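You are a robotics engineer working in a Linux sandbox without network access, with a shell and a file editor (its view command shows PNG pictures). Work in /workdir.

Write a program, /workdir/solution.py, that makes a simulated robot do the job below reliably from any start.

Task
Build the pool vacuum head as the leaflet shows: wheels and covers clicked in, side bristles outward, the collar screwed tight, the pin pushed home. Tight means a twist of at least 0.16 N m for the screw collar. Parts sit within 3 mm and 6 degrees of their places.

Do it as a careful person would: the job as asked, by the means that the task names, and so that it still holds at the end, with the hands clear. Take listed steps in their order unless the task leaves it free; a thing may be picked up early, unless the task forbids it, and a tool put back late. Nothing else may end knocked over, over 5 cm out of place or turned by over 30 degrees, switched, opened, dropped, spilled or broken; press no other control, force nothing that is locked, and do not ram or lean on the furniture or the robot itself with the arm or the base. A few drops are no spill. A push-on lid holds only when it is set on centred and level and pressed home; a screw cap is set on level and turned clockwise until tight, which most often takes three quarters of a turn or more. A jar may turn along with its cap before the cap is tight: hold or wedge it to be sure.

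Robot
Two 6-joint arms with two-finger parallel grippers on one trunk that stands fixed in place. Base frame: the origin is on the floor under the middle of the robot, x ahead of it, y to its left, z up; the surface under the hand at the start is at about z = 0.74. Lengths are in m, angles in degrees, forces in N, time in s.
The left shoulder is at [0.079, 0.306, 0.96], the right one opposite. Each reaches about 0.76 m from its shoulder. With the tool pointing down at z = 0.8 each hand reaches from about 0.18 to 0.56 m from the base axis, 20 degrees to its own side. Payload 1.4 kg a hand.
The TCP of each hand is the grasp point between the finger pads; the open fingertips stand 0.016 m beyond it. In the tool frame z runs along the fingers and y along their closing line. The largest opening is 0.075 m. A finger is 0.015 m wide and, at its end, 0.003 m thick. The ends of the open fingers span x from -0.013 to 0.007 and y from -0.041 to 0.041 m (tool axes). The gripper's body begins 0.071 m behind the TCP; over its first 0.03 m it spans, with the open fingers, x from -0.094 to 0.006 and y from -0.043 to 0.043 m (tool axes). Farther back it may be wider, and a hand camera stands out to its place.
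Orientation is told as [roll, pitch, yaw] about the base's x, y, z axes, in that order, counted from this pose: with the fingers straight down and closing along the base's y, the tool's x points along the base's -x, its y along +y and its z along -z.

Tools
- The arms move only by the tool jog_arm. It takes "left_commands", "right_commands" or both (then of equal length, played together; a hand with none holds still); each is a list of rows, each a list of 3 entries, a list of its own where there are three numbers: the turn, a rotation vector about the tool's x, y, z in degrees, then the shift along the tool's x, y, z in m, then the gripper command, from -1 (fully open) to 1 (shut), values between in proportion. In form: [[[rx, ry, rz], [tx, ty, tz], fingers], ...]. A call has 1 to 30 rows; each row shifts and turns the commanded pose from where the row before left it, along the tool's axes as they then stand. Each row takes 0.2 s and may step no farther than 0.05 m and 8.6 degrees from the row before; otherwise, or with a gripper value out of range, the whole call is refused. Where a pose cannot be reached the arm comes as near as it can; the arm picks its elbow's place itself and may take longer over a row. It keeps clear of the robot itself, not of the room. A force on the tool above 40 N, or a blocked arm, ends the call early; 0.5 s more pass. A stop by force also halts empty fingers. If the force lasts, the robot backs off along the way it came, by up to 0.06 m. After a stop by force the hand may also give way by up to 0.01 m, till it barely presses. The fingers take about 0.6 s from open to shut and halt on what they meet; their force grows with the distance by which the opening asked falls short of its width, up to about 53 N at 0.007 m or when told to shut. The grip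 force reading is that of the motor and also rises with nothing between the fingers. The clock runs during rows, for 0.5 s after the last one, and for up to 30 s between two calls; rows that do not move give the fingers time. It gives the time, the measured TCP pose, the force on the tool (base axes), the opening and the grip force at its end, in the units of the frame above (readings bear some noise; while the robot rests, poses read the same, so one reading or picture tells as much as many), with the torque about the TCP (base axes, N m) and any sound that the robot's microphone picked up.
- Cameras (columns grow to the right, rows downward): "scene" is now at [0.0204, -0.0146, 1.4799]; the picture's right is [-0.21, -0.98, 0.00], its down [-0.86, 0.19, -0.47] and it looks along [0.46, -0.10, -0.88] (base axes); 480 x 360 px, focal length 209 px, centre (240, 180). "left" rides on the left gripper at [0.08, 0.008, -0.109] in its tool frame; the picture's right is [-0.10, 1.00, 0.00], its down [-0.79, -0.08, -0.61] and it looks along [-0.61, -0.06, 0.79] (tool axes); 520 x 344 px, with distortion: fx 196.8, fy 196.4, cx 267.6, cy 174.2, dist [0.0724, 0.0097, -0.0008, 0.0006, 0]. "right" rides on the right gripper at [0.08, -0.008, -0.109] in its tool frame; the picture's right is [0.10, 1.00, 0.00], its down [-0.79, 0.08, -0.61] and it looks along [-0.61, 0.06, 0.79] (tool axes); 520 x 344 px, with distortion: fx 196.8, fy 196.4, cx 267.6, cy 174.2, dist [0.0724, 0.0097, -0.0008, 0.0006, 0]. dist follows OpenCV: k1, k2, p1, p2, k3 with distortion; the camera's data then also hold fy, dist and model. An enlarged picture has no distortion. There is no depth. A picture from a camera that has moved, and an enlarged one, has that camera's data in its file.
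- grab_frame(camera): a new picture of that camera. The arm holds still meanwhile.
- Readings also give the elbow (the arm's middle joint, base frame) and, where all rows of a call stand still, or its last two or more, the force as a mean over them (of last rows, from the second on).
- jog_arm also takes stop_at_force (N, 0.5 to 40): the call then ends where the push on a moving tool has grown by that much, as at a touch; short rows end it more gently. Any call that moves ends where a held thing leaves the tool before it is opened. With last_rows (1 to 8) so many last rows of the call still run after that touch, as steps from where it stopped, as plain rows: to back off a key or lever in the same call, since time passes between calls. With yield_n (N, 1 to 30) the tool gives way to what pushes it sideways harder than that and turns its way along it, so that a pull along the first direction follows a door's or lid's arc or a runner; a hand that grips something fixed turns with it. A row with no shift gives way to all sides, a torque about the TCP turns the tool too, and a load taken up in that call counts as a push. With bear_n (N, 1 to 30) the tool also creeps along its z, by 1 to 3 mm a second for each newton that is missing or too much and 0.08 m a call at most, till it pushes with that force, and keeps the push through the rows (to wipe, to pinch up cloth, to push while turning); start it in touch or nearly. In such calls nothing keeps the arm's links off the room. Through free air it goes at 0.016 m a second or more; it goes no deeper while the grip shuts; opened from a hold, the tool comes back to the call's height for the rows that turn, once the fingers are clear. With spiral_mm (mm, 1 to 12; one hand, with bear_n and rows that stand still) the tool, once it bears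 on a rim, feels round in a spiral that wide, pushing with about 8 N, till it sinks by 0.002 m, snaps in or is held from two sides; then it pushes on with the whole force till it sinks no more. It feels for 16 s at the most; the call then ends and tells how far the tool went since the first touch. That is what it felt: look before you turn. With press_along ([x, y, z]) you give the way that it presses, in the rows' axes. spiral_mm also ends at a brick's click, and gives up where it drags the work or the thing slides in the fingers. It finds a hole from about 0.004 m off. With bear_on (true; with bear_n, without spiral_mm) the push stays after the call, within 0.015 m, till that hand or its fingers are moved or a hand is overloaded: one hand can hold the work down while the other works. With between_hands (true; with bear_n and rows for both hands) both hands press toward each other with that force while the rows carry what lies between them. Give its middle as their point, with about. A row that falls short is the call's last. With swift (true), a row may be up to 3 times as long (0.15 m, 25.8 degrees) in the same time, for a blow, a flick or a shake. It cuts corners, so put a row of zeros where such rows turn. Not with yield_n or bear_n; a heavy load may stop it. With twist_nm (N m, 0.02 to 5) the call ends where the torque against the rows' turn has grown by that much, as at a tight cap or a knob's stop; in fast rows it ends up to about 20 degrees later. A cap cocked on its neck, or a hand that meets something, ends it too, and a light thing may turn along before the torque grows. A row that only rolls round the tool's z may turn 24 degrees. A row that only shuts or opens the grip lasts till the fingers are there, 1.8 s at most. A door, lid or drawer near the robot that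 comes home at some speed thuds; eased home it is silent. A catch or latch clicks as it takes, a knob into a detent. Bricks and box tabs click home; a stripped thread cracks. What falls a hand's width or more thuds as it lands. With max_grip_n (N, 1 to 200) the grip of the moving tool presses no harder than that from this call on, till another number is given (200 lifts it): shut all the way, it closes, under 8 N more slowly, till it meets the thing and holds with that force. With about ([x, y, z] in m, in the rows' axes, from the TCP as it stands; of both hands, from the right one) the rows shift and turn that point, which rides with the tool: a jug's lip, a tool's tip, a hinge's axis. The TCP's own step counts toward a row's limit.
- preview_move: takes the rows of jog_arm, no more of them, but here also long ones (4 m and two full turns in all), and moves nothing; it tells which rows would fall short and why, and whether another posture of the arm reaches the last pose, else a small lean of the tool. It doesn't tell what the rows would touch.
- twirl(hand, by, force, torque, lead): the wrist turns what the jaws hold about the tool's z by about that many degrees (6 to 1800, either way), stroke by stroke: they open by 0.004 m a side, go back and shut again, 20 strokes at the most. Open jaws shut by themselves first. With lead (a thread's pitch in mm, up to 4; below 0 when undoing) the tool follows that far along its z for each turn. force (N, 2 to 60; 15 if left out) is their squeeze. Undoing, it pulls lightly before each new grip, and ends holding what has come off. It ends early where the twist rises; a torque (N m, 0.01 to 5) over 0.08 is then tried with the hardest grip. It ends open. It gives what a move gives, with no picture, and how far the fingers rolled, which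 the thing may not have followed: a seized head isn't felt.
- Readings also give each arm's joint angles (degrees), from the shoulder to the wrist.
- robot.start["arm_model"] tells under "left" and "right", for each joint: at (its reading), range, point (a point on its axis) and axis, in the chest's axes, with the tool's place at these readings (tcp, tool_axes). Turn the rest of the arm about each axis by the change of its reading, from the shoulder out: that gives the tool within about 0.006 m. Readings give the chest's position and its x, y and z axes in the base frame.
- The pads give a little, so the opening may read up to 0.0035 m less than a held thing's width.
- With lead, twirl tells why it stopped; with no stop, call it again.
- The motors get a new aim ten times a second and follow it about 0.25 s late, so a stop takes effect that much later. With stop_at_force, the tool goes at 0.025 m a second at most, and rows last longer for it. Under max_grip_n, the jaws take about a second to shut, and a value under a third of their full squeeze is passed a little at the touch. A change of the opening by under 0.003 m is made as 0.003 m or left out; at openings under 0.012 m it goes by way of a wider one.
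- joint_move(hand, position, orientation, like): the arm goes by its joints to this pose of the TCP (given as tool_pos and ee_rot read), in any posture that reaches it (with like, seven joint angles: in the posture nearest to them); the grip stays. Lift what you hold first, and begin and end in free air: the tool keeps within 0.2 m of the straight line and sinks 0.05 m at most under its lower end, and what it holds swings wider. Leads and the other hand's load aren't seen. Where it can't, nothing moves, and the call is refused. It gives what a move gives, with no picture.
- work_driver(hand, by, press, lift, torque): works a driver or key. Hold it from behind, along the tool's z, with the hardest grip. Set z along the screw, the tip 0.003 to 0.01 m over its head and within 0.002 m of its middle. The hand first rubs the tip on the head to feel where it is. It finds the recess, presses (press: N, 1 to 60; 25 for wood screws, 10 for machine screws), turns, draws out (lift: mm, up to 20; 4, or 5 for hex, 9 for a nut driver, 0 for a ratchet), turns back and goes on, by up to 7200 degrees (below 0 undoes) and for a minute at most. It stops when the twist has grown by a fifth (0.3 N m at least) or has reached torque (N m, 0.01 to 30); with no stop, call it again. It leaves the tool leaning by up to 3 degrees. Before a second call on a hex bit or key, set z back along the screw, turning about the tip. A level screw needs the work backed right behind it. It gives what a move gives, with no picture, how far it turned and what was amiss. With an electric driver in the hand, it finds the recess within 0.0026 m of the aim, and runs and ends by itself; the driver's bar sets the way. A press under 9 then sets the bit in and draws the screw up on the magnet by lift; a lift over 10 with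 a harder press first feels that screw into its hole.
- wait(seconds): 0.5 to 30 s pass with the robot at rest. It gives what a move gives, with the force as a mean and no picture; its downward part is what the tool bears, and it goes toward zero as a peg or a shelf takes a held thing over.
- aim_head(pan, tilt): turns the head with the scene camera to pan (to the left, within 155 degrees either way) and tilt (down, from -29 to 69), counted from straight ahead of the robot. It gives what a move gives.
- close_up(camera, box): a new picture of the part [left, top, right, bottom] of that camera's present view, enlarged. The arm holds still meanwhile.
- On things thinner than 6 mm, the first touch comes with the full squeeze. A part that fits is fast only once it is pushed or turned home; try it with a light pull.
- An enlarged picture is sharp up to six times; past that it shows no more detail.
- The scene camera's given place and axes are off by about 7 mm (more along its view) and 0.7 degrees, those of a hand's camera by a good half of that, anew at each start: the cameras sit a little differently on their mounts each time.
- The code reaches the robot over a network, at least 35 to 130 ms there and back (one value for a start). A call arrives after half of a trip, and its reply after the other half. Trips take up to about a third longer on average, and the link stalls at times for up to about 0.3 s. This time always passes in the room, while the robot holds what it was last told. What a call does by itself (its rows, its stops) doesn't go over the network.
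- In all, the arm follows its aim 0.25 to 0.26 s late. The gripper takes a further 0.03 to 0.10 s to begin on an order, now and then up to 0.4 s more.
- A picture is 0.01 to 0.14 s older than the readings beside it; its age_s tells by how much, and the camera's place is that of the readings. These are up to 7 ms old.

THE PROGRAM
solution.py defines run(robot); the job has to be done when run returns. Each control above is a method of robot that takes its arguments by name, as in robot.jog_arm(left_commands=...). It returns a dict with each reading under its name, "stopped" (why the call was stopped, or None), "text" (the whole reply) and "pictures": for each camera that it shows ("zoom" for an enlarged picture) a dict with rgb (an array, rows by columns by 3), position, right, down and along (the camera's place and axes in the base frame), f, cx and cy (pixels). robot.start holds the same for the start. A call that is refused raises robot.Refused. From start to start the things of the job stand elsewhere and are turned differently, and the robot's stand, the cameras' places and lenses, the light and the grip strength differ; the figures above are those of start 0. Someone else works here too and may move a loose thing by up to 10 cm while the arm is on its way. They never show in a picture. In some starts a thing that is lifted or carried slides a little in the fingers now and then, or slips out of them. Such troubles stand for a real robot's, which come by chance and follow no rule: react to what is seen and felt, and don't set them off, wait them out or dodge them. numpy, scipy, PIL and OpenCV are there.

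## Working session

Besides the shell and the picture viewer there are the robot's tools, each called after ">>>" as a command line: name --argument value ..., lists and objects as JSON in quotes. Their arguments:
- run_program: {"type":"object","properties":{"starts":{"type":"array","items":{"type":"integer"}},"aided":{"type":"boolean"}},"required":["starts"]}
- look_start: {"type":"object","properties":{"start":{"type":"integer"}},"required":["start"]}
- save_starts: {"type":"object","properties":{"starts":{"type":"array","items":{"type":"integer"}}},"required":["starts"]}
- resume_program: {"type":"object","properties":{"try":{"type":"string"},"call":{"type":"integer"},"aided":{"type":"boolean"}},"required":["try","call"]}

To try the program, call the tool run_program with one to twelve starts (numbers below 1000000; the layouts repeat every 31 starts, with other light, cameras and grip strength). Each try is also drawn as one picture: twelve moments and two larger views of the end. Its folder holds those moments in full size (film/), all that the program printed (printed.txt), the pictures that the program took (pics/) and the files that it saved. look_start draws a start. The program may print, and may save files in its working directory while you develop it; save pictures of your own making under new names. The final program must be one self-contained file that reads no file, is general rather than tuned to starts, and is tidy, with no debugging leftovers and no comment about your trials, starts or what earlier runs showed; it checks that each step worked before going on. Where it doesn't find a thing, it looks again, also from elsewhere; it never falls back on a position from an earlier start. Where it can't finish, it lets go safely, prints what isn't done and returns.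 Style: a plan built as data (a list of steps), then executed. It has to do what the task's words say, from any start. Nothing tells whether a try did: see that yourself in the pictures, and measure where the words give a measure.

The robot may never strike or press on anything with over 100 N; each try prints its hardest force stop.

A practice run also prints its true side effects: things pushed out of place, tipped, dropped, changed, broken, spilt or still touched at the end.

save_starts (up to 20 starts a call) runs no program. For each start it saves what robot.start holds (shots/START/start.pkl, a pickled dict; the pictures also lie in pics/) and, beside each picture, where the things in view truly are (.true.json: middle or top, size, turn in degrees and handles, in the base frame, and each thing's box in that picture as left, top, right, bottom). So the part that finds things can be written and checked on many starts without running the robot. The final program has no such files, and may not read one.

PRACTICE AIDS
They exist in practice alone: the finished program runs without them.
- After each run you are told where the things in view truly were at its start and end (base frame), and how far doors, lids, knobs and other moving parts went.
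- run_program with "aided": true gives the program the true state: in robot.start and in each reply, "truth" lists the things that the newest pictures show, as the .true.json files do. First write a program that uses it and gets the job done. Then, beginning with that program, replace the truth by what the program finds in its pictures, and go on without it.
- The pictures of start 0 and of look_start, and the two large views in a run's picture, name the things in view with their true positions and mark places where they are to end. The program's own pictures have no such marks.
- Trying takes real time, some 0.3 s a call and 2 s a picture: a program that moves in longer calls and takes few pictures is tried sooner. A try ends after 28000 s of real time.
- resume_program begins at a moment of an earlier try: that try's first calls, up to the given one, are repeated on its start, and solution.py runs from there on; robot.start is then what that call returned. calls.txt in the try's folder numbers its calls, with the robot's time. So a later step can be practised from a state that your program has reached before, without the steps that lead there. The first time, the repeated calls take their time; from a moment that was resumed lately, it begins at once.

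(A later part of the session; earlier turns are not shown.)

```bash
cd /workdir; cat src/c_vision.py
```

```text
# ---------------------------------------------------------------- pictures

def ramp(v, lo, hi):
    return np.clip((v - lo) / (hi - lo), 0, 1)


def given_pose(shot):
    axes = np.array([shot['right'], shot['down'], shot['along']]).T
    return pose(shot['position'], Rotation.from_matrix(axes).as_matrix())


class Picture:
    """A picture without distortion, taken from pose T, of things about `distance` away."""

    def __init__(self, shot, T, distance):
        self.rgb, self.f, self.T, self.distance = shot['rgb'], shot['f'], T, distance
        self.centre = np.array([shot['cx'], shot['cy']]) - 0.5
        self.size = np.array(self.rgb.shape[1::-1])
        self.image = cv2.GaussianBlur(self.rgb.astype(np.float32), (0, 0), 0.7)
        self.maps = {}

    def pixels(self, C):
        return C[..., :2] / np.maximum(C[..., 2:], 1e-3) * self.f + self.centre

    def project(self, P):
        return self.pixels(apply(inv(self.T), P))

    def rays(self, u):
        return np.concatenate([(u - self.centre) / self.f, np.ones_like(u[..., :1])], -1) @ self.T[:3, :3].T

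    def on_plane(self, u, point, normal=UP):
        rays = self.rays(u)
        return self.T[:3, 3] + rays * (np.dot(point - self.T[:3, 3], normal) / (rays @ normal))[..., None]

    def ground(self, z):
        """For every pixel, the point at that height which it shows; far away where it looks over it."""
        rays = self.rays(np.dstack(np.meshgrid(*(np.arange(n, dtype=float) for n in self.size))))
        return self.T[:3, 3] + rays * ((z - self.T[2, 3]) / np.minimum(rays[..., 2:], -0.01))

    def scale(self, point):
        """Pixels to the metre at that point."""
        return self.f / max(0.08, self.T[:3, 2] @ (point - self.T[:3, 3]))

    def grain(self):
        """Two maps that tell the direction of edges: cosine and sine of twice its angle, faded where there is none."""
        if 'grain' not in self.maps:
            soft = cv2.GaussianBlur(np.sqrt(self.image + 4) * 16, (0, 0), 0.9)
            gx, gy = cv2.Sobel(soft, -1, 1, 0) / 8, cv2.Sobel(soft, -1, 0, 1) / 8
            xx, yy, xy = (gx * gx).sum(2), (gy * gy).sum(2), (gx * gy).sum(2)
            self.maps['grain'] = (xx - yy) / (xx + yy + 30), 2 * xy / (xx + yy + 30)
        return self.maps['grain']

    def tone(self, name):
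        """How well each pixel has the named colour (0 to 1), taking the table around it as a neutral grey."""
        if name not in self.maps:
            if 'relative' not in self.maps:
                small = cv2.resize(self.rgb, None, fx=0.125, fy=0.125, interpolation=cv2.INTER_AREA)
                plain = (np.ptp(small, axis=2) < 0.22 * small.max(2)) & (small.max(2) > 70)
                small[~plain] = np.median(small[plain], 0) if plain.any() else 150
                ground = cv2.medianBlur(small, min(99, int(0.008 * self.f / self.distance) * 2 + 1))
                ground = cv2.resize(cv2.blur(ground.astype(np.float32), (3, 3)), tuple(self.size))
                r, g, b = cv2.split(np.log(self.image + 10) - np.log(ground + 10))
                self.maps['relative'] = g, r - g, g - b
            self.maps[name] = TONES[name](*self.maps['relative']).astype(np.float32)
        return self.maps[name]

    def cover(self, shape, T):
        """The pixels that the shape's solids cover."""
        mask = np.zeros(self.rgb.shape[:2], np.uint8)
        for corners in shape.corners:
            u = np.clip(self.project(apply(T, corners)), -4000, 4000)
            cv2.fillConvexPoly(mask, cv2.convexHull(np.round(u * 16).astype(np.int32)), 1, shift=4)
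        return mask


def neutral(red, yellow):
    return ramp(np.hypot(red, yellow), 0.35, 0.2)


def deck_blue(light, red, yellow):
    return ramp(-red - yellow, 0.7, 1.0) * ramp(light, -1.5, -1.0)


TONES = {
    'blue': lambda light, red, yellow: ramp(-red - yellow, 0.35, 0.7),
    'yellow': lambda light, red, yellow: ramp(yellow - red, 0.3, 0.55) * ramp(red, 0.6, 0.45) * ramp(yellow, 0, 0.3),
    'orange': lambda light, red, yellow: ramp(red, 0.38, 0.55) * ramp(yellow - 0.5 * red, -0.1, 0.1),
    'red': lambda light, red, yellow: ramp(red, 0.5, 0.8) * ramp(yellow - 0.5 * red, 0.1, -0.1),
    'card': lambda light, red, yellow: ramp(red + yellow, 0.3, 0.5) * ramp(red, 0.6, 0.45) * ramp(yellow, 1.0, 0.8),
    'white': lambda light, red, yellow: ramp(light, 0.03, 0.25) * neutral(red, yellow),
    'grey': lambda light, red, yellow: ramp(-red - yellow, 0.025, 0.065) * neutral(red, yellow) * ramp(light, -1.4, -1),
    'dark': lambda light, red, yellow: (ramp(-light - 2 * yellow, 0.3, 0.7) * ramp(red, 0.5, 0.3)
                                        * (1 - deck_blue(light, red, yellow))),
}


def visible(shape, T, pic, others=(), gap=5):
    """Edge points of the shape at T that the picture shows, gap pixels apart: points, pixels and normals there."""
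    eye, M = apply(inv(T), pic.T[:3, 3]), inv(pic.T) @ T
    P, tangent = shape.samples(eye, gap / pic.scale(T[:3, 3]))
    C = apply(M, P)
    u = pic.pixels(C)
    i = np.flatnonzero((C[:, 2] > 0.02) & (u > 3).all(1) & (u < pic.size - 4).all(1))
    for other, at in others:
        i = i[~other.hides(apply(inv(at) @ T, P[i]), apply(inv(at), pic.T[:3, 3]), 0.6 * MM)]
    i = i[~shape.hides(P[i], eye)]
    t = (pic.pixels(C[i] + 1e-4 * tangent[i] @ M[:3, :3].T) - u[i]) * C[i, 2:] / (1e-4 * pic.f)
    length = np.linalg.norm(t, axis=1)
    keep = length > 0.2
    return P[i[keep]], u[i[keep]], t[keep, ::-1] * [-1, 1] / length[keep, None]


def read(image, u):
    return image[tuple(np.clip(np.round(u).astype(int), 0, np.array(image.shape[1::-1]) - 1).T[::-1])]


def window_sum(image, u, weights, reach):
    """For every shift within reach, the weighted sum of the image at the shifted pixels u."""
    if not len(u):
        return np.zeros((2 * reach + 1, 2 * reach + 1), np.float32)
    u = np.round(u).astype(int)
    lo, hi = u.min(0), u.max(0) + 1
    kernel = np.zeros((hi - lo)[::-1], np.float32)
    np.add.at(kernel, tuple((u - lo).T[::-1]), weights)
    patch = cv2.warpAffine(image, np.float32([[1, 0, reach - lo[0]], [0, 1, reach - lo[1]]]),
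                           tuple(hi - lo + 2 * reach), flags=cv2.INTER_NEAREST)
    return cv2.matchTemplate(patch, kernel, cv2.TM_CCORR)


def likeness(shape, tone, T, pic, others=(), reach=0):
    """For every shift within reach: how well the shape's edges, and the colour step at its outline, suit the picture."""
    _, u, n = visible(shape, T, pic, others, 3)
    if len(u) < 8:
        return np.zeros((2, 2 * reach + 1, 2 * reach + 1))
    cos, sin = pic.grain()
    edges = (window_sum(cos, u, n[:, 0] ** 2 - n[:, 1] ** 2, reach) + window_sum(sin, u, 2 * n[:, 0] * n[:, 1], reach))
    mask = pic.cover(shape, T)
    inward = read(mask, u + 2 * n).astype(np.float32) - read(mask, u - 2 * n)
    colour = window_sum(pic.tone(tone), np.r_[u + 2 * n, u - 2 * n], np.r_[inward, -inward], reach)
    return np.array([edges / len(u), colour / max(8, abs(inward).sum())])


def search(shape, tone, guesses, pic, others, reach, normal=UP):
    """Slides each guessed pose by up to reach (m) in the plane of that normal; gives (score, pose), best first."""
    found = []
    for T in guesses:
        pixels = int(np.ceil(reach * pic.scale(T[:3, 3])))
        fall = np.linspace(-1, 1, 2 * pixels + 1) ** 2
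        score = likeness(shape, tone, T, pic, others, pixels).sum(0) - 0.04 * (fall + fall[:, None])
        shift = np.array(np.unravel_index(score.argmax(), score.shape)[::-1]) - pixels
        seen = visible(shape, T, pic, (), 12)[0]
        middle = apply(T, seen.mean(0)) if len(seen) else T[:3, 3]
        found.append((score.max(), shifted(T, pic.on_plane(pic.project(middle) + shift, middle, normal) - middle)))
    return sorted(found, key=lambda f: -f[0])


def edge_marks(image, u, n, reach):
    """The strongest steps of colour along the normals n: their offsets in pixels and their strengths."""
    along = np.arange(-reach - 2, reach + 3, dtype=np.float32)
    steps = []
    for side in (-1.5, 0, 1.5):
        xy = ((u + side * n[:, ::-1] * [1, -1])[:, None] + along[:, None] * n[:, None]).astype(np.float32)
        v = cv2.remap(image, xy, None, cv2.INTER_LINEAR, borderMode=cv2.BORDER_REPLICATE).reshape(*xy.shape[:2], -1)
        steps.append((v[:, 2:] - v[:, :-2]) * 4 / np.sqrt(v.mean(1, keepdims=True) + 4))
    m = np.linalg.norm(sum(steps) / 3, axis=2) - 0.5 * np.linalg.norm(steps[0] - steps[2], axis=2)
    a, b, c = m[:, :-2], m[:, 1:-1], m[:, 2:]
    peak = np.where((b > a) & (b >= c) & (b > 1.6), b, 0)
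    place = along[2:-2] + np.clip(0.5 * (a - c) / np.minimum(a - 2 * b + c, -1e-6), -0.5, 0.5)
    best = np.argsort(-peak * np.exp(-0.5 * (along[2:-2] / reach) ** 2), axis=1)[:, :4]
    return np.take_along_axis(place, best, 1), np.take_along_axis(peak, best, 1)


def choose_marks(residual, strength, sigma):
    """For each edge point the mark that suits it best: its residual and its weight."""
    weight = strength / (strength + 5) * np.exp(-0.5 * (residual / sigma) ** 2)
    best = weight.argmax(1)[:, None]
    return np.take_along_axis(residual, best, 1)[:, 0], np.take_along_axis(weight, best, 1)[:, 0]


def slopes(pic, T, P, n):
    """The pixels of the shape's points P, and how a shift and a turn of the shape move them along their normals."""
    arms = P @ T[:3, :3].T
    C = apply(inv(pic.T), arms + T[:3, 3])
    g = np.c_[n, -(n * C[:, :2]).sum(1) / C[:, 2]] * (pic.f / C[:, 2:]) @ pic.T[:3, :3].T
    return pic.pixels(C), np.c_[g, np.cross(arms, g)]


def belief(shift, turn, R=np.eye(3)):
    """The information matrix of a pose that is known to so many mm and degrees along and about the axes R."""
    A = np.kron(np.eye(2), R)
    return A @ np.diag(np.r_[np.ones(3) * shift * MM, np.ones(3) * turn * DEG] ** -2) @ A.T


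class Outline:
    """The edges of a shape that some pictures show from about the pose T; with a tone, its silhouette in that tone."""

    def __init__(self, shape, T, pics, others=(), tone=None, gap=5):
        self.views = []
        for pic in pics:
            P, u, n = visible(shape, T, pic, others, gap)
            if tone and len(P):
                mask = pic.cover(shape, T)
                outer = read(mask, u + 2 * n) != read(mask, u - 2 * n)
                P, n = P[outer], n[outer]
            if len(P):
                self.views.append((pic, pic.tone(tone) * 80 + 20 if tone else pic.image, P, n))

    def best(self, starts, info, step, margin, prior=None):
        """The best fit from these starts, and from hops of `step` mm as long as they better it by the margin."""
        best = (starts[0], -1.0)
        for _ in range(5):
            found = max((self.fit(T, info, (3, 1.5, 0.8), prior) for T in starts), key=lambda f: f[1])
            if found[1] < best[1] + margin:
                break
            best, starts = found, [shifted(found[0], d * step * MM) for d in np.r_[np.eye(3), -np.eye(3)]]
        return best

    def fit(self, T, info, reaches, prior=None):
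        """Moves the shape till its edges lie on those of the pictures, which are sought within the reaches (mm)
        in turn. Gives the pose and how well it fits (0 to 1)."""
        prior, quality = T if prior is None else prior, 0.0
        for reach in reaches if self.views else ():
            marks = []
            for pic, image, P, n in self.views:
                u, pixels = pic.project(apply(T, P)), max(2, round(reach * MM * pic.scale(apply(T, P.mean(0)))))
                marks.append((pic, P, u, n, pixels, *edge_marks(image, u, n, pixels)))
            for share in np.geomspace(0.6, 0.25, 5):
                H, b, weights = info.copy(), info @ offset(T, prior), []
                for pic, P, u, n, pixels, place, strength in marks:
                    now, J = slopes(pic, T, P, n)
                    sigma = max(0.7, share * pixels)
                    residual, weight = choose_marks(place - ((now - u) * n).sum(1)[:, None], strength, sigma)
                    k = weight / (2 * sigma) ** 2
                    H += (J.T * k) @ J
                    b += J.T @ (k * residual)
                    weights.append(weight)
                T = moved(T, np.linalg.solve(H, b))
            quality = np.concatenate(weights).sum() / max(30, sum(map(len, weights)))
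        return T, float(quality)


def fit(shape, T, pics, info, others=(), reaches=(3, 1.2, 0.5), prior=None, tone=None):
    """Fits the shape to the pictures, or to a tone in them; what it shows of itself is found anew halfway."""
    prior, half = T if prior is None else prior, (len(reaches) + 1) // 2
    for part in filter(None, (reaches[:half], reaches[half:])):
        T, quality = Outline(shape, T, pics, others, tone).fit(T, info, part, prior)
    return T, quality


def measure(shape, T, pics, info, others, prior=None):
    """Fits the shape to the pictures from about T, taking care not to settle on a neighbouring edge."""
    prior = T if prior is None else prior
    T = Outline(shape, T, pics, others).best([T], info, 2.5, 0.04, prior)[0]
    return fit(shape, T, pics, info, others, (1.2, 0.6), prior)


def blobs(pic, kind, free, count):
    """The pixels in the free part of the picture at which patches of the kind's tone stand out most."""
    size = (0.05 if kind is DECK else 0.008) * pic.f / pic.distance
    tone = pic.tone(kind.tone) + (0.7 * pic.tone('dark') if kind.tone == 'white' else 0)
    tone = cv2.medianBlur(tone, 5)
    if kind is not DECK:
        tone = cv2.morphologyEx(tone, cv2.MORPH_TOPHAT, np.ones((int(9 * size),) * 2))
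    tone = cv2.GaussianBlur(tone * free, (0, 0), size)
    rows, columns = np.nonzero((tone > 0.1) & (tone == cv2.dilate(tone, np.ones((int(size * 2) * 2 + 1,) * 2))))
    peaks = []
    for u in np.c_[columns, rows][np.argsort(-tone[rows, columns])].astype(float):
        if len(peaks) < count and all(norm(u - other) > 2.5 * size for other in peaks):
            peaks.append(u)
    return peaks


def rating(kind, T, quality, pic, others):
    """How plainly the picture shows the thing at T: by the fit, the edges, the outline's colour and the inside's."""
    edges, outline = likeness(kind.shape, kind.tone, T, pic, others).ravel()
    inside = pic.cover(kind.shape, T)
    return float(quality + edges + 0.5 * outline + 0.5 * cv2.mean(pic.tone(kind.tone), inside)[0])


def match(kind, guesses, pic, others, reach, tries=3, info=belief((6, 6, 2), (1, 1, 10))):
    """The best poses of a thing that lies within reach of one of the guesses: (rating, pose), best first."""
    found = []
    for _, T in search(kind.shape, kind.tone, guesses, pic, others, reach)[:tries]:
        T, quality = fit(kind.shape, T, [pic], info, others, (5, 3, 2))
        found.append((rating(kind, T, quality, pic, others), T))
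    return sorted(found, key=lambda f: -f[0])


def share_seen(shape, T, pic, others):
    """The share of the shape's edges that neither other things nor the picture's border cut off."""
    eye = apply(inv(T), pic.T[:3, 3])
    points = shape.samples(eye, 4 / pic.scale(T[:3, 3]))[0]
    return len(visible(shape, T, pic, others, 4)[0]) / max(1, (~shape.hides(points, eye)).sum())


def mosaic(robot):
    """The scene camera's view of the table, enlarged piece by piece and matched in brightness."""
    robot.aim_head(pan=0, tilt=60)
    whole = robot.grab_frame(camera='scene')['pictures']['scene']['rgb'].astype(np.float32)
    height, width = whole.shape[0] // 4, whole.shape[1] // 4
    shots, tiles = [], []
    for top, left in grid(np.arange(2) * height + whole.shape[0] * 5 // 18, np.arange(4) * width).tolist():
        shots.append(robot.close_up(camera='scene', box=[left, top, left + width, top + height])['pictures']['zoom'])
        small = cv2.resize(shots[-1]['rgb'], (width, height), interpolation=cv2.INTER_AREA)
        gain = np.median((whole[top:top + height, left:left + width] + 5) / (small + 5.0), (0, 1))
        tiles.append(np.clip(shots[-1]['rgb'] * gain, 0, 255).astype(np.uint8))
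    shot = dict(shots[0], rgb=np.vstack([np.hstack(tiles[:4]), np.hstack(tiles[4:])]))
    return Picture(shot, given_pose(shot), (shot['position'][2] - TABLE) * 1.15)
```

```bash
cd /workdir; cat src/d_arm.py
```

```text
# ---------------------------------------------------------------- the arms

JOINTS = [0, 1, 3, 4, 5, 6]
STIFFNESS = np.array([80.0, 80, 80, 10, 10, 10])
MIDDLE = np.array([30, 35, 80, 60, 90, 0]) * DEG
PARKED = np.array([-105, 0, 105, 70, 90, 0]) * DEG
PLAY = 0.18 * DEG                                       # of the turntable, to either side
STRAIGHTEST = 15 * DEG                                  # that the elbow is let be
WIDEST = 75 * MM


class Trouble(Exception):
    """Something did not go as it should; the step may be tried again."""


class Lost(Trouble):
    """A thing is not where it should be, on the table or in the hand."""


class Halted(Trouble):
    """The robot ended a move early."""


class Chain:
    """An arm's joints: a turntable, three hinges in one plane and a wrist whose two axes cross."""

    def __init__(self, model, chest):
        q = np.radians(model['at'])[JOINTS]
        points, axes = np.array(model['point'])[JOINTS] + chest, np.array(model['axis'])[JOINTS]
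        self.limits = np.radians(model['range'])[JOINTS].T
        self.mirror = -np.sign(axes[0, 2])
        self.root = np.array([*points[0, :2], points[1, 2]])
        wrist = points[4] + axes[4] * (axes[4] @ (points[5] - points[4]))
        links = np.diff([self.root, *points[1:4], wrist], axis=0) @ rz(-self.mirror * q[0])[:, ::2]
        self.stub, self.lengths = links[0, 0], np.hypot(*links[1:].T)
        self.bend = np.arctan2(*links[2]) - q[1] - q[2]
        self.tcp = np.array(model['tool_axes']) @ (np.array(model['tcp']) + chest - wrist)

    def spans(self, q, longer=0):
        """The three links as vectors in the arm's plane."""
        a = np.cumsum(q[1:4]) + [0, self.bend, 0]
        return np.array([np.sin(a), 0 * a, np.cos(a)]).T * (self.lengths + longer)[:, None]

    def levers(self, q):
        """How far out from each hinge the hand's weight hangs."""
        out = self.spans(q)[:, 0] * [1, 1, 1.7]
        return np.r_[0, np.cumsum(out[::-1])[::-1], 0, 0]

    def frames(self, q, longer=0):
        A = rz(-self.mirror * q[0])
        points = self.root + np.cumsum([[self.stub, 0, 0], *self.spans(q, longer)], axis=0) @ A.T
        B = A @ ry(q[1:4].sum() - np.pi)
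        return points, A, B, B @ rx(self.mirror * (q[4] - np.pi / 2))

    def fk(self, q, longer=0):
        points, _, _, C = self.frames(q, longer)
        R = C @ rz(self.mirror * q[5]) @ DOWN
        return pose(points[3] + R @ self.tcp, R)

    def jacobian(self, q, at=np.zeros(3)):
        """How the joints shift a point of the tool's frame, and turn the tool."""
        points, A, B, C = self.frames(q)
        axes = np.array([-self.mirror * UP, A[:, 1], A[:, 1], A[:, 1], self.mirror * B[:, 0], self.mirror * C[:, 2]])
        return np.hstack([np.cross(axes, apply(self.fk(q), at) - [self.root, *points, points[3]]), axes]).T

    def ik(self, T, bent=0.0):
        """Joint angles for one pose or many. A pose that is too far out for an elbow that stays so much bent is
        drawn in, and the elbow's angle then tells by how much it falls short."""
        x, y, z = np.moveaxis(T[..., :3, 3] - T[..., :3, :3] @ self.tcp - self.root, -1, 0)
        heading, M = np.arctan2(y, x), np.moveaxis(T[..., :3, :3] @ DOWN, (-1, -2), (1, 0))
        out, across = np.cos(heading) * M[0] + np.sin(heading) * M[1], np.cos(heading) * M[1] - np.sin(heading) * M[0]
        pitch = np.arctan2(out[2], M[2, 2]) + np.pi
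        a, b, c = self.lengths
        r, z = np.hypot(x, y) - self.stub - c * np.sin(pitch), z - c * np.cos(pitch)
        short = np.maximum(0, r - np.sqrt(np.maximum(0, a * a + b * b + 2 * a * b * np.cos(bent) - z * z)))
        r = r - short
        elbow = np.arccos(np.clip((r * r + z * z - a * a - b * b) / (2 * a * b), -1, 1))
        shoulder = np.arctan2(r, z) - np.arctan2(b * np.sin(elbow), a + b * np.cos(elbow))
        return np.stack([-self.mirror * heading, shoulder, elbow - self.bend - 10 * short,
                         pitch - shoulder - elbow + self.bend,
                         np.pi / 2 - self.mirror * np.arcsin(np.clip(across[2], -1, 1)),
                         self.mirror * np.arctan2(across[0], across[1])], -1)

    def bounds(self):
        low, high = self.limits[0] + 2 * DEG, self.limits[1] - 2 * DEG
        low[2], low[4], high[4] = max(low[2], STRAIGHTEST - self.bend), max(low[4], 25 * DEG), min(high[4], 155 * DEG)
        return low, high

    def leeway(self, q):
        """How far the tightest joint is from its end."""
        low, high = self.bounds()
        return np.minimum(q - low, high - q).min(-1)


class Calibration:
    """Where the tool truly is for given joint readings, learnt from views of the deck."""
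    SPREAD = np.repeat([3 * DEG, 0.02, 0.04, 4 * MM, 10 * MM, 1.5 * DEG, 4 * MM, 1.5 * DEG, 0.08 * DEG],
                       [6, 6, 6, 3, 3, 3, 3, 3, 1])

    def __init__(self, chain):
        self.chain, self.views = chain, []
        self.use(np.zeros(len(self.SPREAD)))

    def use(self, values):
        self.values, e = values, values * self.SPREAD
        self.zero, self.scale, self.sag = e[:18].reshape(3, 6)
        self.longer = e[18:21]
        self.base = pose(self.chain.root + e[21:24], rot(e[24:27])) @ pose(-self.chain.root)
        self.tool = pose(e[27:30], rot(e[30:33]))
        self.play = (e[33] - PLAY) * np.eye(6)[0]

    def pose(self, q, strain=0):
        q = q + self.zero + self.scale * (q - MIDDLE) + self.play * strain + self.sag * self.chain.levers(q)
        return self.base @ self.chain.fk(q, self.longer) @ self.tool

    def rough_joints(self, T):
        q = self.chain.ik(inv(self.base) @ T @ inv(self.tool), STRAIGHTEST)
        return q - self.zero - self.scale * (q - MIDDLE) - self.sag * self.chain.levers(MIDDLE)

    def joints(self, T, strain=0):
        """The readings at which the tool is at T, or as near as the arm gets."""
        wanted = self.rough_joints(T)
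        q = np.clip(wanted, *self.chain.bounds())
        for _ in range(4):
            q = np.clip(q + wanted - self.rough_joints(self.pose(q, strain)), *self.chain.bounds())
        return q

    def learn(self, q, strain, T):
        def misfit(values):
            self.use(values)
            misses = [offset(self.pose(q, strain), T) for q, strain, T in self.views]
            return np.r_[(misses / np.repeat([0.6 * MM, 0.17 * DEG], 3)).ravel(), values]
        self.views.append((q, strain, T))
        self.use(least_squares(misfit, self.values, loss='soft_l1', f_scale=2.5, max_nfev=12, ftol=1e-3).x)


class Friction:
    """How far each joint's command must lead for it to come to rest at a place, learnt from every move."""
    YIELD = np.array([0.75, 0.75, 0.75, 0.36, 0.36, 0.36])
    STICKING = np.array([0.3, 0.9, 0.5, 0.45, 0.45, 0.3]) * DEG

    def __init__(self):
        self.terms = np.array([[0] * 6, [0.45, 1.9, 0.9, 1.3, 1.1, 1.0], [0] * 6, [0, 3, 1.5, 0, 0, 0]]).T * DEG
        self.spread = np.tile(np.diag(np.array([0.6, 0.4, 1.5, 1.5]) * DEG) ** 2, (6, 1, 1))
        self.sticking = np.array([self.STICKING] * 2)

    @staticmethod
    def features(way, levers):
        out = levers - [0, 0.4, 0.25, 0, 0, 0]
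        return np.array([np.ones(6), way, out, way * out]).T

    def lead(self, way, levers):
        return (self.terms * self.features(way, levers)).sum(1)

    def learn(self, way, levers, lead):
        self.spread += np.diag(np.array([0.03, 0.02, 0.02, 0.02]) * DEG) ** 2
        for j, x in enumerate(self.features(way, levers)):
            if way[j]:
                gain = self.spread[j] @ x / (x @ self.spread[j] @ x + (0.1 * DEG) ** 2)
                self.terms[j] += gain * np.clip(lead[j] - self.terms[j] @ x, -1.5 * DEG, 1.5 * DEG)
                self.spread[j] -= np.outer(gain, x @ self.spread[j])

    def kick(self, turns):
        """How far beyond its lead a command must go, for one row, to turn each joint by so much."""
        return np.sign(turns) * np.where(turns > 0, *self.sticking) + turns / self.YIELD

    def learn_kick(self, turns, got):
        short = np.clip(np.sign(turns) * (turns - got) / self.YIELD, -DEG, DEG)
        self.sticking += 0.25 * short * [turns > 0, turns < 0]
        self.sticking = np.clip(self.sticking, self.STICKING - 0.8 * DEG, self.STICKING + 0.8 * DEG)


class Arm:
    def __init__(self, robot, side):
        self.robot, self.side = robot, side
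        self.chain = Chain(robot.start['arm_model'][side], np.array(robot.start['chest position']))
        self.calibration, self.friction = Calibration(self.chain), Friction()
        self.lens = robot.start['pictures'][side]
        self.sounds, self.fingers, self.load = '', -1.0, 0.0
        self.q, self.strain = np.zeros(6), 0.0          # strain: at which side of its play the turntable is
        self.take(robot.start)
        self.aim = self.q
        self.mount = inv(self.chain.fk(self.q)) @ given_pose(self.lens)

    def take(self, reply):
        position, turn, self.opening = (reply[f'{self.side}_{key}'] for key in ('tool_pos', 'ee_rot', 'gripper_width'))
        q = self.chain.ik(pose(position, Rotation.from_euler('xyz', turn, degrees=True).as_matrix() @ DOWN))
        self.q, self.strain, self.reply = q, np.clip(self.strain + (q - self.q)[0] / PLAY, -1, 1), reply
        self.listen(reply)
        dev_reply(self, reply)  # DEV

    def listen(self, reply):
        self.sounds += str(reply.get('heard') or '')
        if reply.get('heard'): note('HEARD', reply['heard'])  # DEV

    @property
    def T(self):
        return self.calibration.pose(self.q, self.strain)

    def picture(self, around=None, zoom=2.2):
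        """The camera's whole view, or the part around a point, enlarged."""
        camera, size = self.T @ self.mount, np.array(self.lens['rgb'].shape[1::-1])
        box, distance = [2, 0, size[0] - 2, size[1]], (camera[2, 3] - TABLE) / max(0.6, -camera[2, 2])
        if around is not None:
            point = apply(inv(camera), around)
            u = point[:2] / max(0.05, point[2])
            u = u * (1 + self.lens['dist'][0] * (u @ u)) * self.lens['f'] + [self.lens['cx'], self.lens['cy']]
            corner = np.clip(u - size / zoom / 2, 0, size - size / zoom)
            box = np.r_[corner, corner + size / zoom]
        reply = self.robot.close_up(camera=self.side, box=[int(v) for v in box])
        self.listen(reply)
        return Picture(reply['pictures']['zoom'], camera, distance)

    def send(self, aims, **options):
        """Commands these joint angles, one a row."""
        rows, A = [], self.chain.fk(self.aim)
        for self.aim in np.clip(aims, self.chain.limits[0] + 0.005, self.chain.limits[1] - 0.005):
            B = self.chain.fk(self.aim)
            turn, shift = rotvec(A[:3, :3].T @ B[:3, :3]), (B - A)[:3, 3] @ A[:3, :3]
            n = int(max(norm(turn) / (8.4 * DEG), norm(shift) / 0.049)) + 1
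            rows += [[list(turn / n / DEG), list(shift @ rot(turn * i / n) / n), self.fingers] for i in range(n)]
            A = B
        for i in range(0, len(rows), 30):
            self.take(self.robot.jog_arm(**{f'{self.side}_commands': rows[i:i + 30]}, **options))
            reason = self.reply['stopped'] or next((key for key in self.reply if 'out of reach' in key), None)
            if reason:
                self.aim = self.q + self.lead(np.zeros(6), self.q)
                self.resume()
                raise Halted(reason)

    def sag(self, q):
        return self.chain.jacobian(q)[2] * self.load / STIFFNESS

    def lead(self, way, q):
        return self.friction.lead(way, self.chain.levers(q)) + self.sag(q)

    def follow(self, path, pace=4 * DEG, moving=None, learn=True, **options):
        """Goes through these joint angles, comes to rest at the last and slackens, so that no joint creeps on.
        Joints that hardly move are left alone."""
        path = np.vstack([self.q, path])
        along = np.r_[0, np.cumsum(abs(np.diff(path, axis=0)).max(1) + 1e-9)]
        left = np.cumsum(np.r_[0, np.minimum(pace, np.array([0.5, 1.2, 2.3]) * DEG), [pace] * int(along[-1] / pace)])
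        stops = np.r_[0, along[-1] - left[left < along[-1]][::-1]]
        Q = np.array([np.interp(stops, along, joint) for joint in path.T]).T
        way, ways = np.zeros(6), []
        for i in range(len(Q) - 1):
            ahead = Q[min(i + 3, len(Q) - 1)] - Q[i]
            way = np.where(abs(ahead) > 0.15 * DEG, np.sign(ahead), np.where(way, way, np.sign(Q[-1] - Q[i])))
            ways.append(way)
        moving = np.ptp(Q, axis=0) > 0.3 * DEG if moving is None else moving
        aims = [Q[0] + self.lead(0.8 * ways[0], Q[0])] + [q + self.lead(way, q) for q, way in zip(Q[1:], ways)]
        slack = np.where(moving, Q[-1], self.q) + self.lead(np.zeros(6), Q[-1])
        self.send([*np.where(moving, aims + aims[-1:] * 2, self.aim), slack], **options)
        way = way * (moving & (way * (self.q - Q[max(0, len(Q) - 5)]) > 0.7 * DEG) & learn)
        dev_move(self, path, way, aims[-1])  # DEV
        self.friction.learn(way, self.chain.levers(self.q), aims[-1] - self.q - self.sag(self.q))

    def line(self, T, pace=3 * DEG, learn=True):
        """Moves the tool straight to T."""
        start = self.T
        step = offset(start, T)
        n = int(max(norm(step[:3]) / 0.015, norm(step[3:]) / (5 * DEG))) + 1
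        turns = self.calibration.joints(T, self.strain) - self.q
        moving = abs(turns) > 0.3 * DEG
        strain = np.sign(turns[0]) if moving[0] else self.strain
        path = [self.calibration.joints(moved(start, step * i / n), strain) for i in range(1, n + 1)]
        self.follow(np.where(moving, path, self.q), pace, moving, learn)

    def corrections(self, T, at, joints):
        """The turns of these joints that bring a point of the tool to its place in T; with the last joint, the
        tool's heading too. Also how fast each joint moves the point."""
        now, rows = self.T, [0, 1, 2, 5][:len(joints)]
        lever = np.array([1, 1, 1, 0.04, 0.04, 0.04])
        J = (self.chain.jacobian(self.q, at) * lever[:, None])[rows]
        miss = (np.r_[apply(T, at) - apply(now, at), offset(now, T)[3:]] * lever)[rows]
        turns = np.zeros(6)
        turns[joints] = np.linalg.lstsq(J[:, joints], miss, rcond=0.02)[0]
        return turns, np.linalg.norm(J, axis=0)

    def nudge(self, turns):
        """Turns joints by small angles. A steady pull would make them jump, so they get a short kick."""
        if turns[:3].any():
            turns = turns * (np.arange(6) < 3)
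        far = abs(turns) > np.array([0.3, 1.1, 1.1, 1.1, 1.1, 1.1]) * DEG
        if far.any():
            return self.follow(self.q + turns * far, 1.2 * DEG, far, learn=False)
        start = self.q
        slack, kick = (start + self.lead(way, start) for way in (np.zeros(6), np.sign(turns)))
        self.send([slack, kick + self.friction.kick(turns), slack, slack])
        self.friction.learn_kick(turns, self.q - start)
        dev_kick(self, turns, start)  # DEV

    def trim(self, T, at, tolerance, joints=(1, 3, 4, 5), later=0):
        """Brings a point of the tool to its place in T, but for some turns that are left for later."""
        for _ in range(12):
            turns, levers = self.corrections(T, at, list(joints))
            off = abs(turns - later) * levers > tolerance
            if not off.any():
                break
            self.nudge((turns - later) * off)
        note('trim', _, (turns - later) * levers * 1e3)  # DEV

    def press(self, force, at, beyond=np.zeros(3), rows=6):
        """Pushes with that force (base axes) at a point of the tool, having gone on by `beyond`."""
        J = self.chain.jacobian(self.q, at)
        goal = self.q + np.linalg.solve(J, np.r_[beyond, 0, 0, 0])
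        torque = J[:3].T @ force
        way = np.clip(torque / STIFFNESS / (2 * DEG), -1, 1) * [1, 1, 1, 0, 0, 0]
        self.send([*np.linspace(self.aim, goal + torque / STIFFNESS + self.lead(way, goal), rows + 1)[1:]])

    def stir(self, force, sideways, at):
        """Pushes with that force, while a second one circles round it and grows to the size of those two."""
        circling = np.tile(circle(7), (4, 1)) * np.linspace(0.4, 1, 28)[:, None]
        torques = (force + circling @ sideways) @ self.chain.jacobian(self.q, at)[:3]
        self.send(self.q + torques / STIFFNESS + self.lead(np.zeros(6), self.q))

    def resists(self, way):
        """Whether the last joint, turned that way, stays put under a twist of about 0.3 N m."""
        start, last = self.q, np.arange(6) == 5
        self.send([start + self.lead(way * last, start) + way * last * a * DEG for a in (0.9, 1.8, 2.6, 2.6, 2.6)])
        note('resists', (self.q - start) / DEG, np.round(self.reply[self.side + '_moment'], 2).tolist())  # DEV
        return way * (self.q - start)[5] < 0.9 * DEG

    def relax(self, rows=3):
        self.send(np.linspace(self.aim, self.q + self.lead(np.zeros(6), self.q), rows + 1)[1:])

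    def rise(self, height):
        self.line(shifted(self.T, UP * height), learn=False)

    def prepare(self, width):
        """Has the fingers open that wide during the next move."""
        self.fingers = float(np.clip(1 - 2 * width / WIDEST, -1, 1))

    def open(self, width):
        self.prepare(width)
        self.send([self.aim] * 3)

    def shut(self, squeeze):
        self.fingers = 1.0
        self.send([self.aim] * 5, max_grip_n=squeeze)

    def resume(self):
        """Gives the robot the commanded pose anew, as rows only tell it changes."""
        T = self.chain.fk(self.aim)
        turn = Rotation.from_matrix(T[:3, :3] @ DOWN).as_euler('xyz', degrees=True)
        with suppress(self.robot.Refused):
            self.take(self.robot.joint_move(hand=self.side, position=list(T[:3, 3]), orientation=list(turn),
                                            like=list(np.insert(self.aim / DEG, 2, 0))))
```

```bash
cd /workdir; cat src/e_bench.py
```

```text
# ---------------------------------------------------------------- what is where

def leaflet_shape():
    """The room that the leaflet takes up behind the deck."""
    s = Shape()
    for i in range(6):
        s.box((255 + 15 * i, 420), (-225, 225), (0, 50 + 50 * i), False)
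    return s


def trunk_shape():
    """The room that the robot's own stand and shoulders take up."""
    s = Shape()
    s.box((-150, 170), (-450, 450), (740, 900), False)
    for y in (-300, 0, 300):
        s.drum(70, 900, 1080, at=(60 * bool(y), y))
    return s


def berth_shape(radius, top):
    """The room that is kept clear around a tall part, which is easily knocked over."""
    s = Shape()
    s.drum(radius, 0, top)
    return s


LEAFLET = leaflet_shape()
BERTHS = {FORK: berth_shape(29, 70), SWIVEL: berth_shape(27, 33)}
UNSEEN = block_shape(300, 700, 124)                     # the room in which the tallest part may stand
TRUNK = trunk_shape(), pose()


def level(T):
    return turned(T, turn_onto(T[:3, 2], UP))


def apart(A, B):
    return norm((A - B)[:2, 3])


@dataclass(eq=False)
class Thing:
    kind: Kind
    T: np.ndarray
    askew: bool = False                                 # it does not lie in its usual way


class Bench:
    """The deck, the parts fitted to it (in its frame) and the loose things on the table."""

    def __init__(self, robot):
        self.robot, self.deck, self.middle = robot, None, None
        self.fitted, self.loose, self.mistaken, self.carried = [], [], [], None

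    def assembly(self, without=None):
        return [(DECK.shape, self.deck)] + [(t.kind.shape, self.deck @ t.T) for t in self.fitted if t is not without]

    def solids(self, without=None, near=None):
        things = [(t.kind.shape, t.T) for t in self.loose if t is not without]
        return [(s, T) for s, T in self.assembly(without) + things
                if near is None or apart(T, near) < (0.3 if s in (DECK.shape, TRAY.shape) else 0.15)]

    def obstacles(self, without=None):
        berths = [(BERTHS[t.kind], level(t.T)) for t in self.loose
                  if t is not without and t.kind in BERTHS and t.T[2, 2] > 0.9]
        return self.solids(without) + berths + [(LEAFLET, pose(self.middle)), TRUNK]

    def airspace(self):
        """The obstacles, and all the room that the fork may take up if it has not been found."""
        return self.obstacles() + [(UNSEEN, pose(self.middle + [0.1, 0, 0]))] * self.missing(FORK)

    def top(self):
        return max(apply(T, np.vstack(shape.corners))[:, 2].max() for shape, T in self.assembly())

    def on_table(self, P, inset=0.0):
        x, y = np.moveaxis(P[..., :2] - self.middle[:2], -1, 0)
        return ((x > inset - 0.195) & (x < 0.42 - inset) & (abs(y) < 0.645 - inset)
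                & ((x < 0.265 - inset) | (abs(y) > 0.235 + inset)))

    def missing(self, kind):
        return max(1, len(kind.seats)) - sum(t.kind is kind for t in self.loose + self.fitted) - (self.carried is kind)

    def overview(self):
        """Finds the deck and the loose things with the scene camera."""
        pic = mosaic(self.robot)
        P = pic.ground(TABLE + PLATE)
        ahead = ((abs(P[..., 0] - 0.42) < 0.32) & (abs(P[..., 1]) < 0.5)).astype(np.float32)
        guesses = [DECK.lying(rz(a * DEG), *pic.on_plane(u, UP * (TABLE + PLATE))[:2])
                   for u in blobs(pic, DECK, ahead, 1) for a in range(-40, 41, 2)]
        if not guesses:
            raise Trouble('the deck is not in sight')
        others = []
        T = search(DECK_PLATE, 'blue', guesses, pic, others, 0.14)[0][1]
        T = fit(DECK_PLATE, T, [pic], belief((10, 10, 8), (0.2, 0.2, 5)), others, (10, 6, 3), tone='blue')[0]
        T, quality = fit(DECK.shape, T, [pic], belief((10, 10, 8), (0.2, 0.2, 5)), others, (3, 2))
        if quality < 0.2:
            raise Trouble('the deck is not in sight')
        flat = shifted(level(T), UP * (TABLE + PLATE - T[2, 3]))
        pic.T = flat @ inv(T) @ pic.T
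        if self.deck is None or apart(flat, self.deck) > 0.02 or angle(flat[:3, :3].T @ self.deck[:3, :3]) > 3 * DEG:
            self.deck = flat
        if self.middle is None:
            self.middle = np.array([*flat[:2, 3], TABLE])
        self.survey(pic, [], 2.0, self.mistaken)

    def survey(self, pic, hand, radius, mistaken=(), around=None):
        """Finds anew all the loose things that the picture shows within that radius."""
        P = pic.ground(TABLE + 0.015)
        around = pose(self.middle) if around is None else around
        free = self.on_table(P) & (np.linalg.norm(P[..., :2] - around[:2, 3], axis=2) < radius)
        self.loose = [t for t in self.loose if apart(t.T, around) > radius - 0.02 or t.askew
                      or t.kind in (TRAY, STAND) and hand
                      or share_seen(t.kind.shape, t.T, pic, hand + self.solids(t, t.T)) < 0.7]
        for shape, T in hand + self.assembly():
            free &= cv2.dilate(pic.cover(shape, T), np.ones((5, 5))) == 0
        for kinds in ([FORK], [SWIVEL], [COLLAR], [TRAY], [RING, COVER, PIN], [STAND], [BRUSH, WEIGHT, WHEEL]):
            kinds = [kind for kind in kinds if self.missing(kind) > 0]
            unclaimed = free.copy()
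            for thing in self.loose:
                if thing.kind not in (TRAY, STAND) or STAND in kinds:
                    unclaimed &= cv2.dilate(pic.cover(thing.kind.shape, thing.T), np.ones((5, 5))) == 0
            found = [f for kind in kinds for f in self.candidates(kind, pic, hand, unclaimed.astype(np.float32))]
            for score, kind, T in sorted(found, key=lambda f: f[1].plain - f[0]):
                if (self.missing(kind) > 0 and score > kind.plain and not self.taken(kind, T, pic)
                        and not any(k is kind and apart(T, M) < 0.025 for k, M in mistaken)):
                    self.loose.append(Thing(kind, kind.like(T, self.deck)))
                    dev_fit('survey', kind.name, score, T)  # DEV

    def candidates(self, kind, pic, hand, free):
        heights = {FORK: (0.02, 0.06, 0.11), SWIVEL: (0.01, 0.055)}.get(kind, [kind.lying(np.eye(3), 0, 0)[2, 3] - TABLE])
        for u in blobs(pic, kind, free, 14 if kind.tone in ('white', 'grey', 'dark') else 3 + self.missing(kind)):
            places = [pic.on_plane(u, UP * (TABLE + h)) for h in heights]
            guesses = [T for p in places for T in kind.guesses(*p[:2], {TRAY: 5, FORK: 30}.get(kind, 15))]
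            others = hand + [(t.kind.shape, t.T) for t in self.loose
                             if t.kind in (FORK, SWIVEL) and apart(t.T, guesses[0]) < 0.2]
            score, T = match(kind, guesses, pic, others, {TRAY: 0.13, FORK: 0.04}.get(kind, 0.025))[0]
            if share_seen(kind.shape, T, pic, others) > 0.35:
                yield score, kind, T

    def taken(self, kind, T, pic):
        """Whether another thing already accounts for that place or for that part of the picture."""
        mask = pic.cover(kind.shape, T)
        return any(apart(T, t.T) < 0.024 or (mask & pic.cover(t.kind.shape, t.T)).sum() > 0.6 * mask.sum()
                   for t in self.loose if (t.kind.tone == 'card') == (kind.tone == 'card'))

    def match_fallen(self, kind, pic, u, hand):
        """The best poses of a part that lies in any way, on the table or on the deck, about that pixel."""
        over_deck = (abs(apply(inv(self.deck), pic.on_plane(u, UP * (TABLE + PLATE + 0.015)))[:2]) < [0.075, 0.18]).all()
        rests = [kind.lying(R, 0, 0, (PLATE + 3 * MM) * over_deck) for R in kind.tumbles()]
        guesses = [pose(pic.on_plane(u, T[:3, 3]), T[:3, :3]) for T in rests]
        others = hand + [(t.kind.shape, t.T) for t in self.loose if t.kind in BERTHS]
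        return match(kind, guesses, pic, others, 0.04 if kind is FORK else 0.022, 8, belief(7, 10))

    def suspects(self, kind, pic, hand):
        """The places at which the picture may show a fallen part, the likeliest first."""
        free = self.on_table(pic.ground(TABLE + 0.015))
        fitted = [(t.kind.shape, self.deck @ t.T) for t in self.fitted if t.kind.tone == kind.tone]
        for shape, T in hand + fitted + [(t.kind.shape, t.T) for t in self.loose if t.kind in PARTS]:
            free &= cv2.dilate(pic.cover(shape, T), np.ones((5, 5))) == 0
        found = [self.match_fallen(kind, pic, u, hand)[0] for u in blobs(pic, kind, free.astype(np.float32), 6)]
        note('suspects', [(round(s, 2), np.round(T[:3, 3] * 1e3).tolist()) for s, T in found])  # DEV
        return [T for score, T in sorted(found, key=lambda f: -f[0])
                if score > 0.85 * kind.plain and not self.accounted_for(kind, T)]

    def accounted_for(self, kind, T):
        known = [(t.kind, t.T) for t in self.loose] + [(t.kind, self.deck @ t.T) for t in self.fitted]
        return any(k.tone == kind.tone and norm((T - M)[:3, 3]) < 12 * MM for k, M in known)

    def identify(self, kind, point, views):
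        """Measures a fallen part in whole and enlarged pictures from several sides; False if it is not there."""
        others, pics = self.solids(near=pose(point)), [close for _, close in views]

        def fitted(T):
            T = fit(kind.shape, T, pics, belief(10, 10), others, (8, 5, 3, 2))[0]
            T, quality = measure(kind.shape, T, pics, belief(10, 10), others)
            return np.mean([rating(kind, T, quality, pic, others) for pic in pics]), T

        def evidence(T):
            """Counts edges that are there against those that are not; in doubt the part is upright."""
            return sum(len(visible(kind.shape, T, pic, others)[0]) * (
                likeness(kind.shape, kind.tone, T, pic, others)[0, 0, 0] - 0.3 + 0.008 * T[2, 2]) for pic in pics)
        starts = [T for wide, _ in views for _, T in self.match_fallen(kind, wide, wide.project(point), [])[:4]]
        score, T = max(map(fitted, starts), key=lambda f: f[0])
        turned_over = [T @ pose(R=R) for R in spins('x', [180]) + spins('y', range(0, 360, 90 if kind is PIN else 180))]
        T = max((fitted(T)[1] for T in turned_over), key=evidence)
        for pic in pics: dev_fit('fallen', kind.name, score, T, pic, kind.shape, others)  # DEV
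        if score < 0.9 * kind.plain or self.accounted_for(kind, T):
            return False
        self.loose.append(Thing(kind, T, askew=True))
        return True

    def inspect(self, arm, thing, rough):
        """Measures a loose thing with the hand's camera; False if it is not there."""
        kind, hand = thing.kind, [(hand_shape(arm.opening), arm.T)]
        others, poses = hand + self.solids(thing, thing.T), [thing.T]
        if rough:
            wide = arm.picture()
            guesses = poses if thing.askew else kind.guesses(*thing.T[:2, 3], 12)
            poses = [T for _, T in match(kind, guesses, wide, hand, 0.03, 5)]
        close = arm.picture(poses[0][:3, 3], 1.7 if kind is FORK else 2.5)
        info, found = belief((5, 5, 3), (4, 4, 8) if kind is WHEEL or thing.askew else (1, 1, 8)), []
        expected = (lambda T: T) if thing.askew else kind.settled
        for T in poses:
            T, quality = fit(kind.shape, T, [close], info, others, (4, 2, 1, 0.6), expected(T))
            found.append((rating(kind, T, quality, close, others), T))
        T = max(found, key=lambda f: f[0])[1]
        T, quality = measure(kind.shape, T, [close], info, others, expected(T))
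        score = rating(kind, T, quality, close, others)
        dev_fit('inspect', kind.name, (score, quality), T, close, kind.shape, others)  # DEV
        if quality < 0.22 or score < 0.7 * kind.plain:
            return False
        thing.T = kind.like(T, thing.T)
        if rough:
            self.check_neighbours(wide, hand, thing)
        return True

    def check_neighbours(self, pic, hand, thing):
        for other in self.loose:
            if other is not thing and apart(other.T, thing.T) < 0.16:
                others = hand + self.solids(other, other.T)
                if share_seen(other.kind.shape, other.T, pic, others) > 0.7:
                    score, T = match(other.kind, [other.T], pic, hand, 0.025)[0]
                    if score > other.kind.plain:
                        other.T = T

    def sight_deck(self, pics, hand, reach):
        """The deck's pose, within reach of where it was, in a whole and an enlarged picture; and how well it fits."""
        dev_deck(self, pics, hand, reach)  # DEV
        others, T = hand + self.assembly()[1:], self.deck
        for reaches in [(30, 20), (12, 8), (5, 3)][reach <= 20 * MM:]:
            info = belief(reach / MM / 2, reach / MM / 8)
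            T = Outline(DECK.shape, T, pics[:1], others, 'blue').fit(T, info, reaches, self.deck)[0]
        T = Outline(DECK.shape, T, pics, others, gap=8).best([self.deck, T], belief(6, 2), 4, 0.005)[0]
        T, quality = fit(DECK.shape, T, pics, belief(5, 2), others, (1.2, 0.7))
        dev_fit('deck', 'deck', quality, T, pics[-1], DECK.shape, others)  # DEV
        return T, quality

    def glimpse_deck(self, pic, hand):
        """The same from an enlarged picture alone, for when the hand has hardly moved."""
        others, info = hand + self.assembly()[1:], belief((3, 3, 0.5), (0.15, 0.15, 1))
        T = Outline(DECK.shape, self.deck, [pic], others, gap=7).best([self.deck], info, 3, 0.005, self.deck)[0]
        T, quality = fit(DECK.shape, T, [pic], info, others, (1.2, 0.6), self.deck)
        dev_fit('deck', 'glimpse', quality, T, pic, DECK.shape, others)  # DEV
        return T, quality
```

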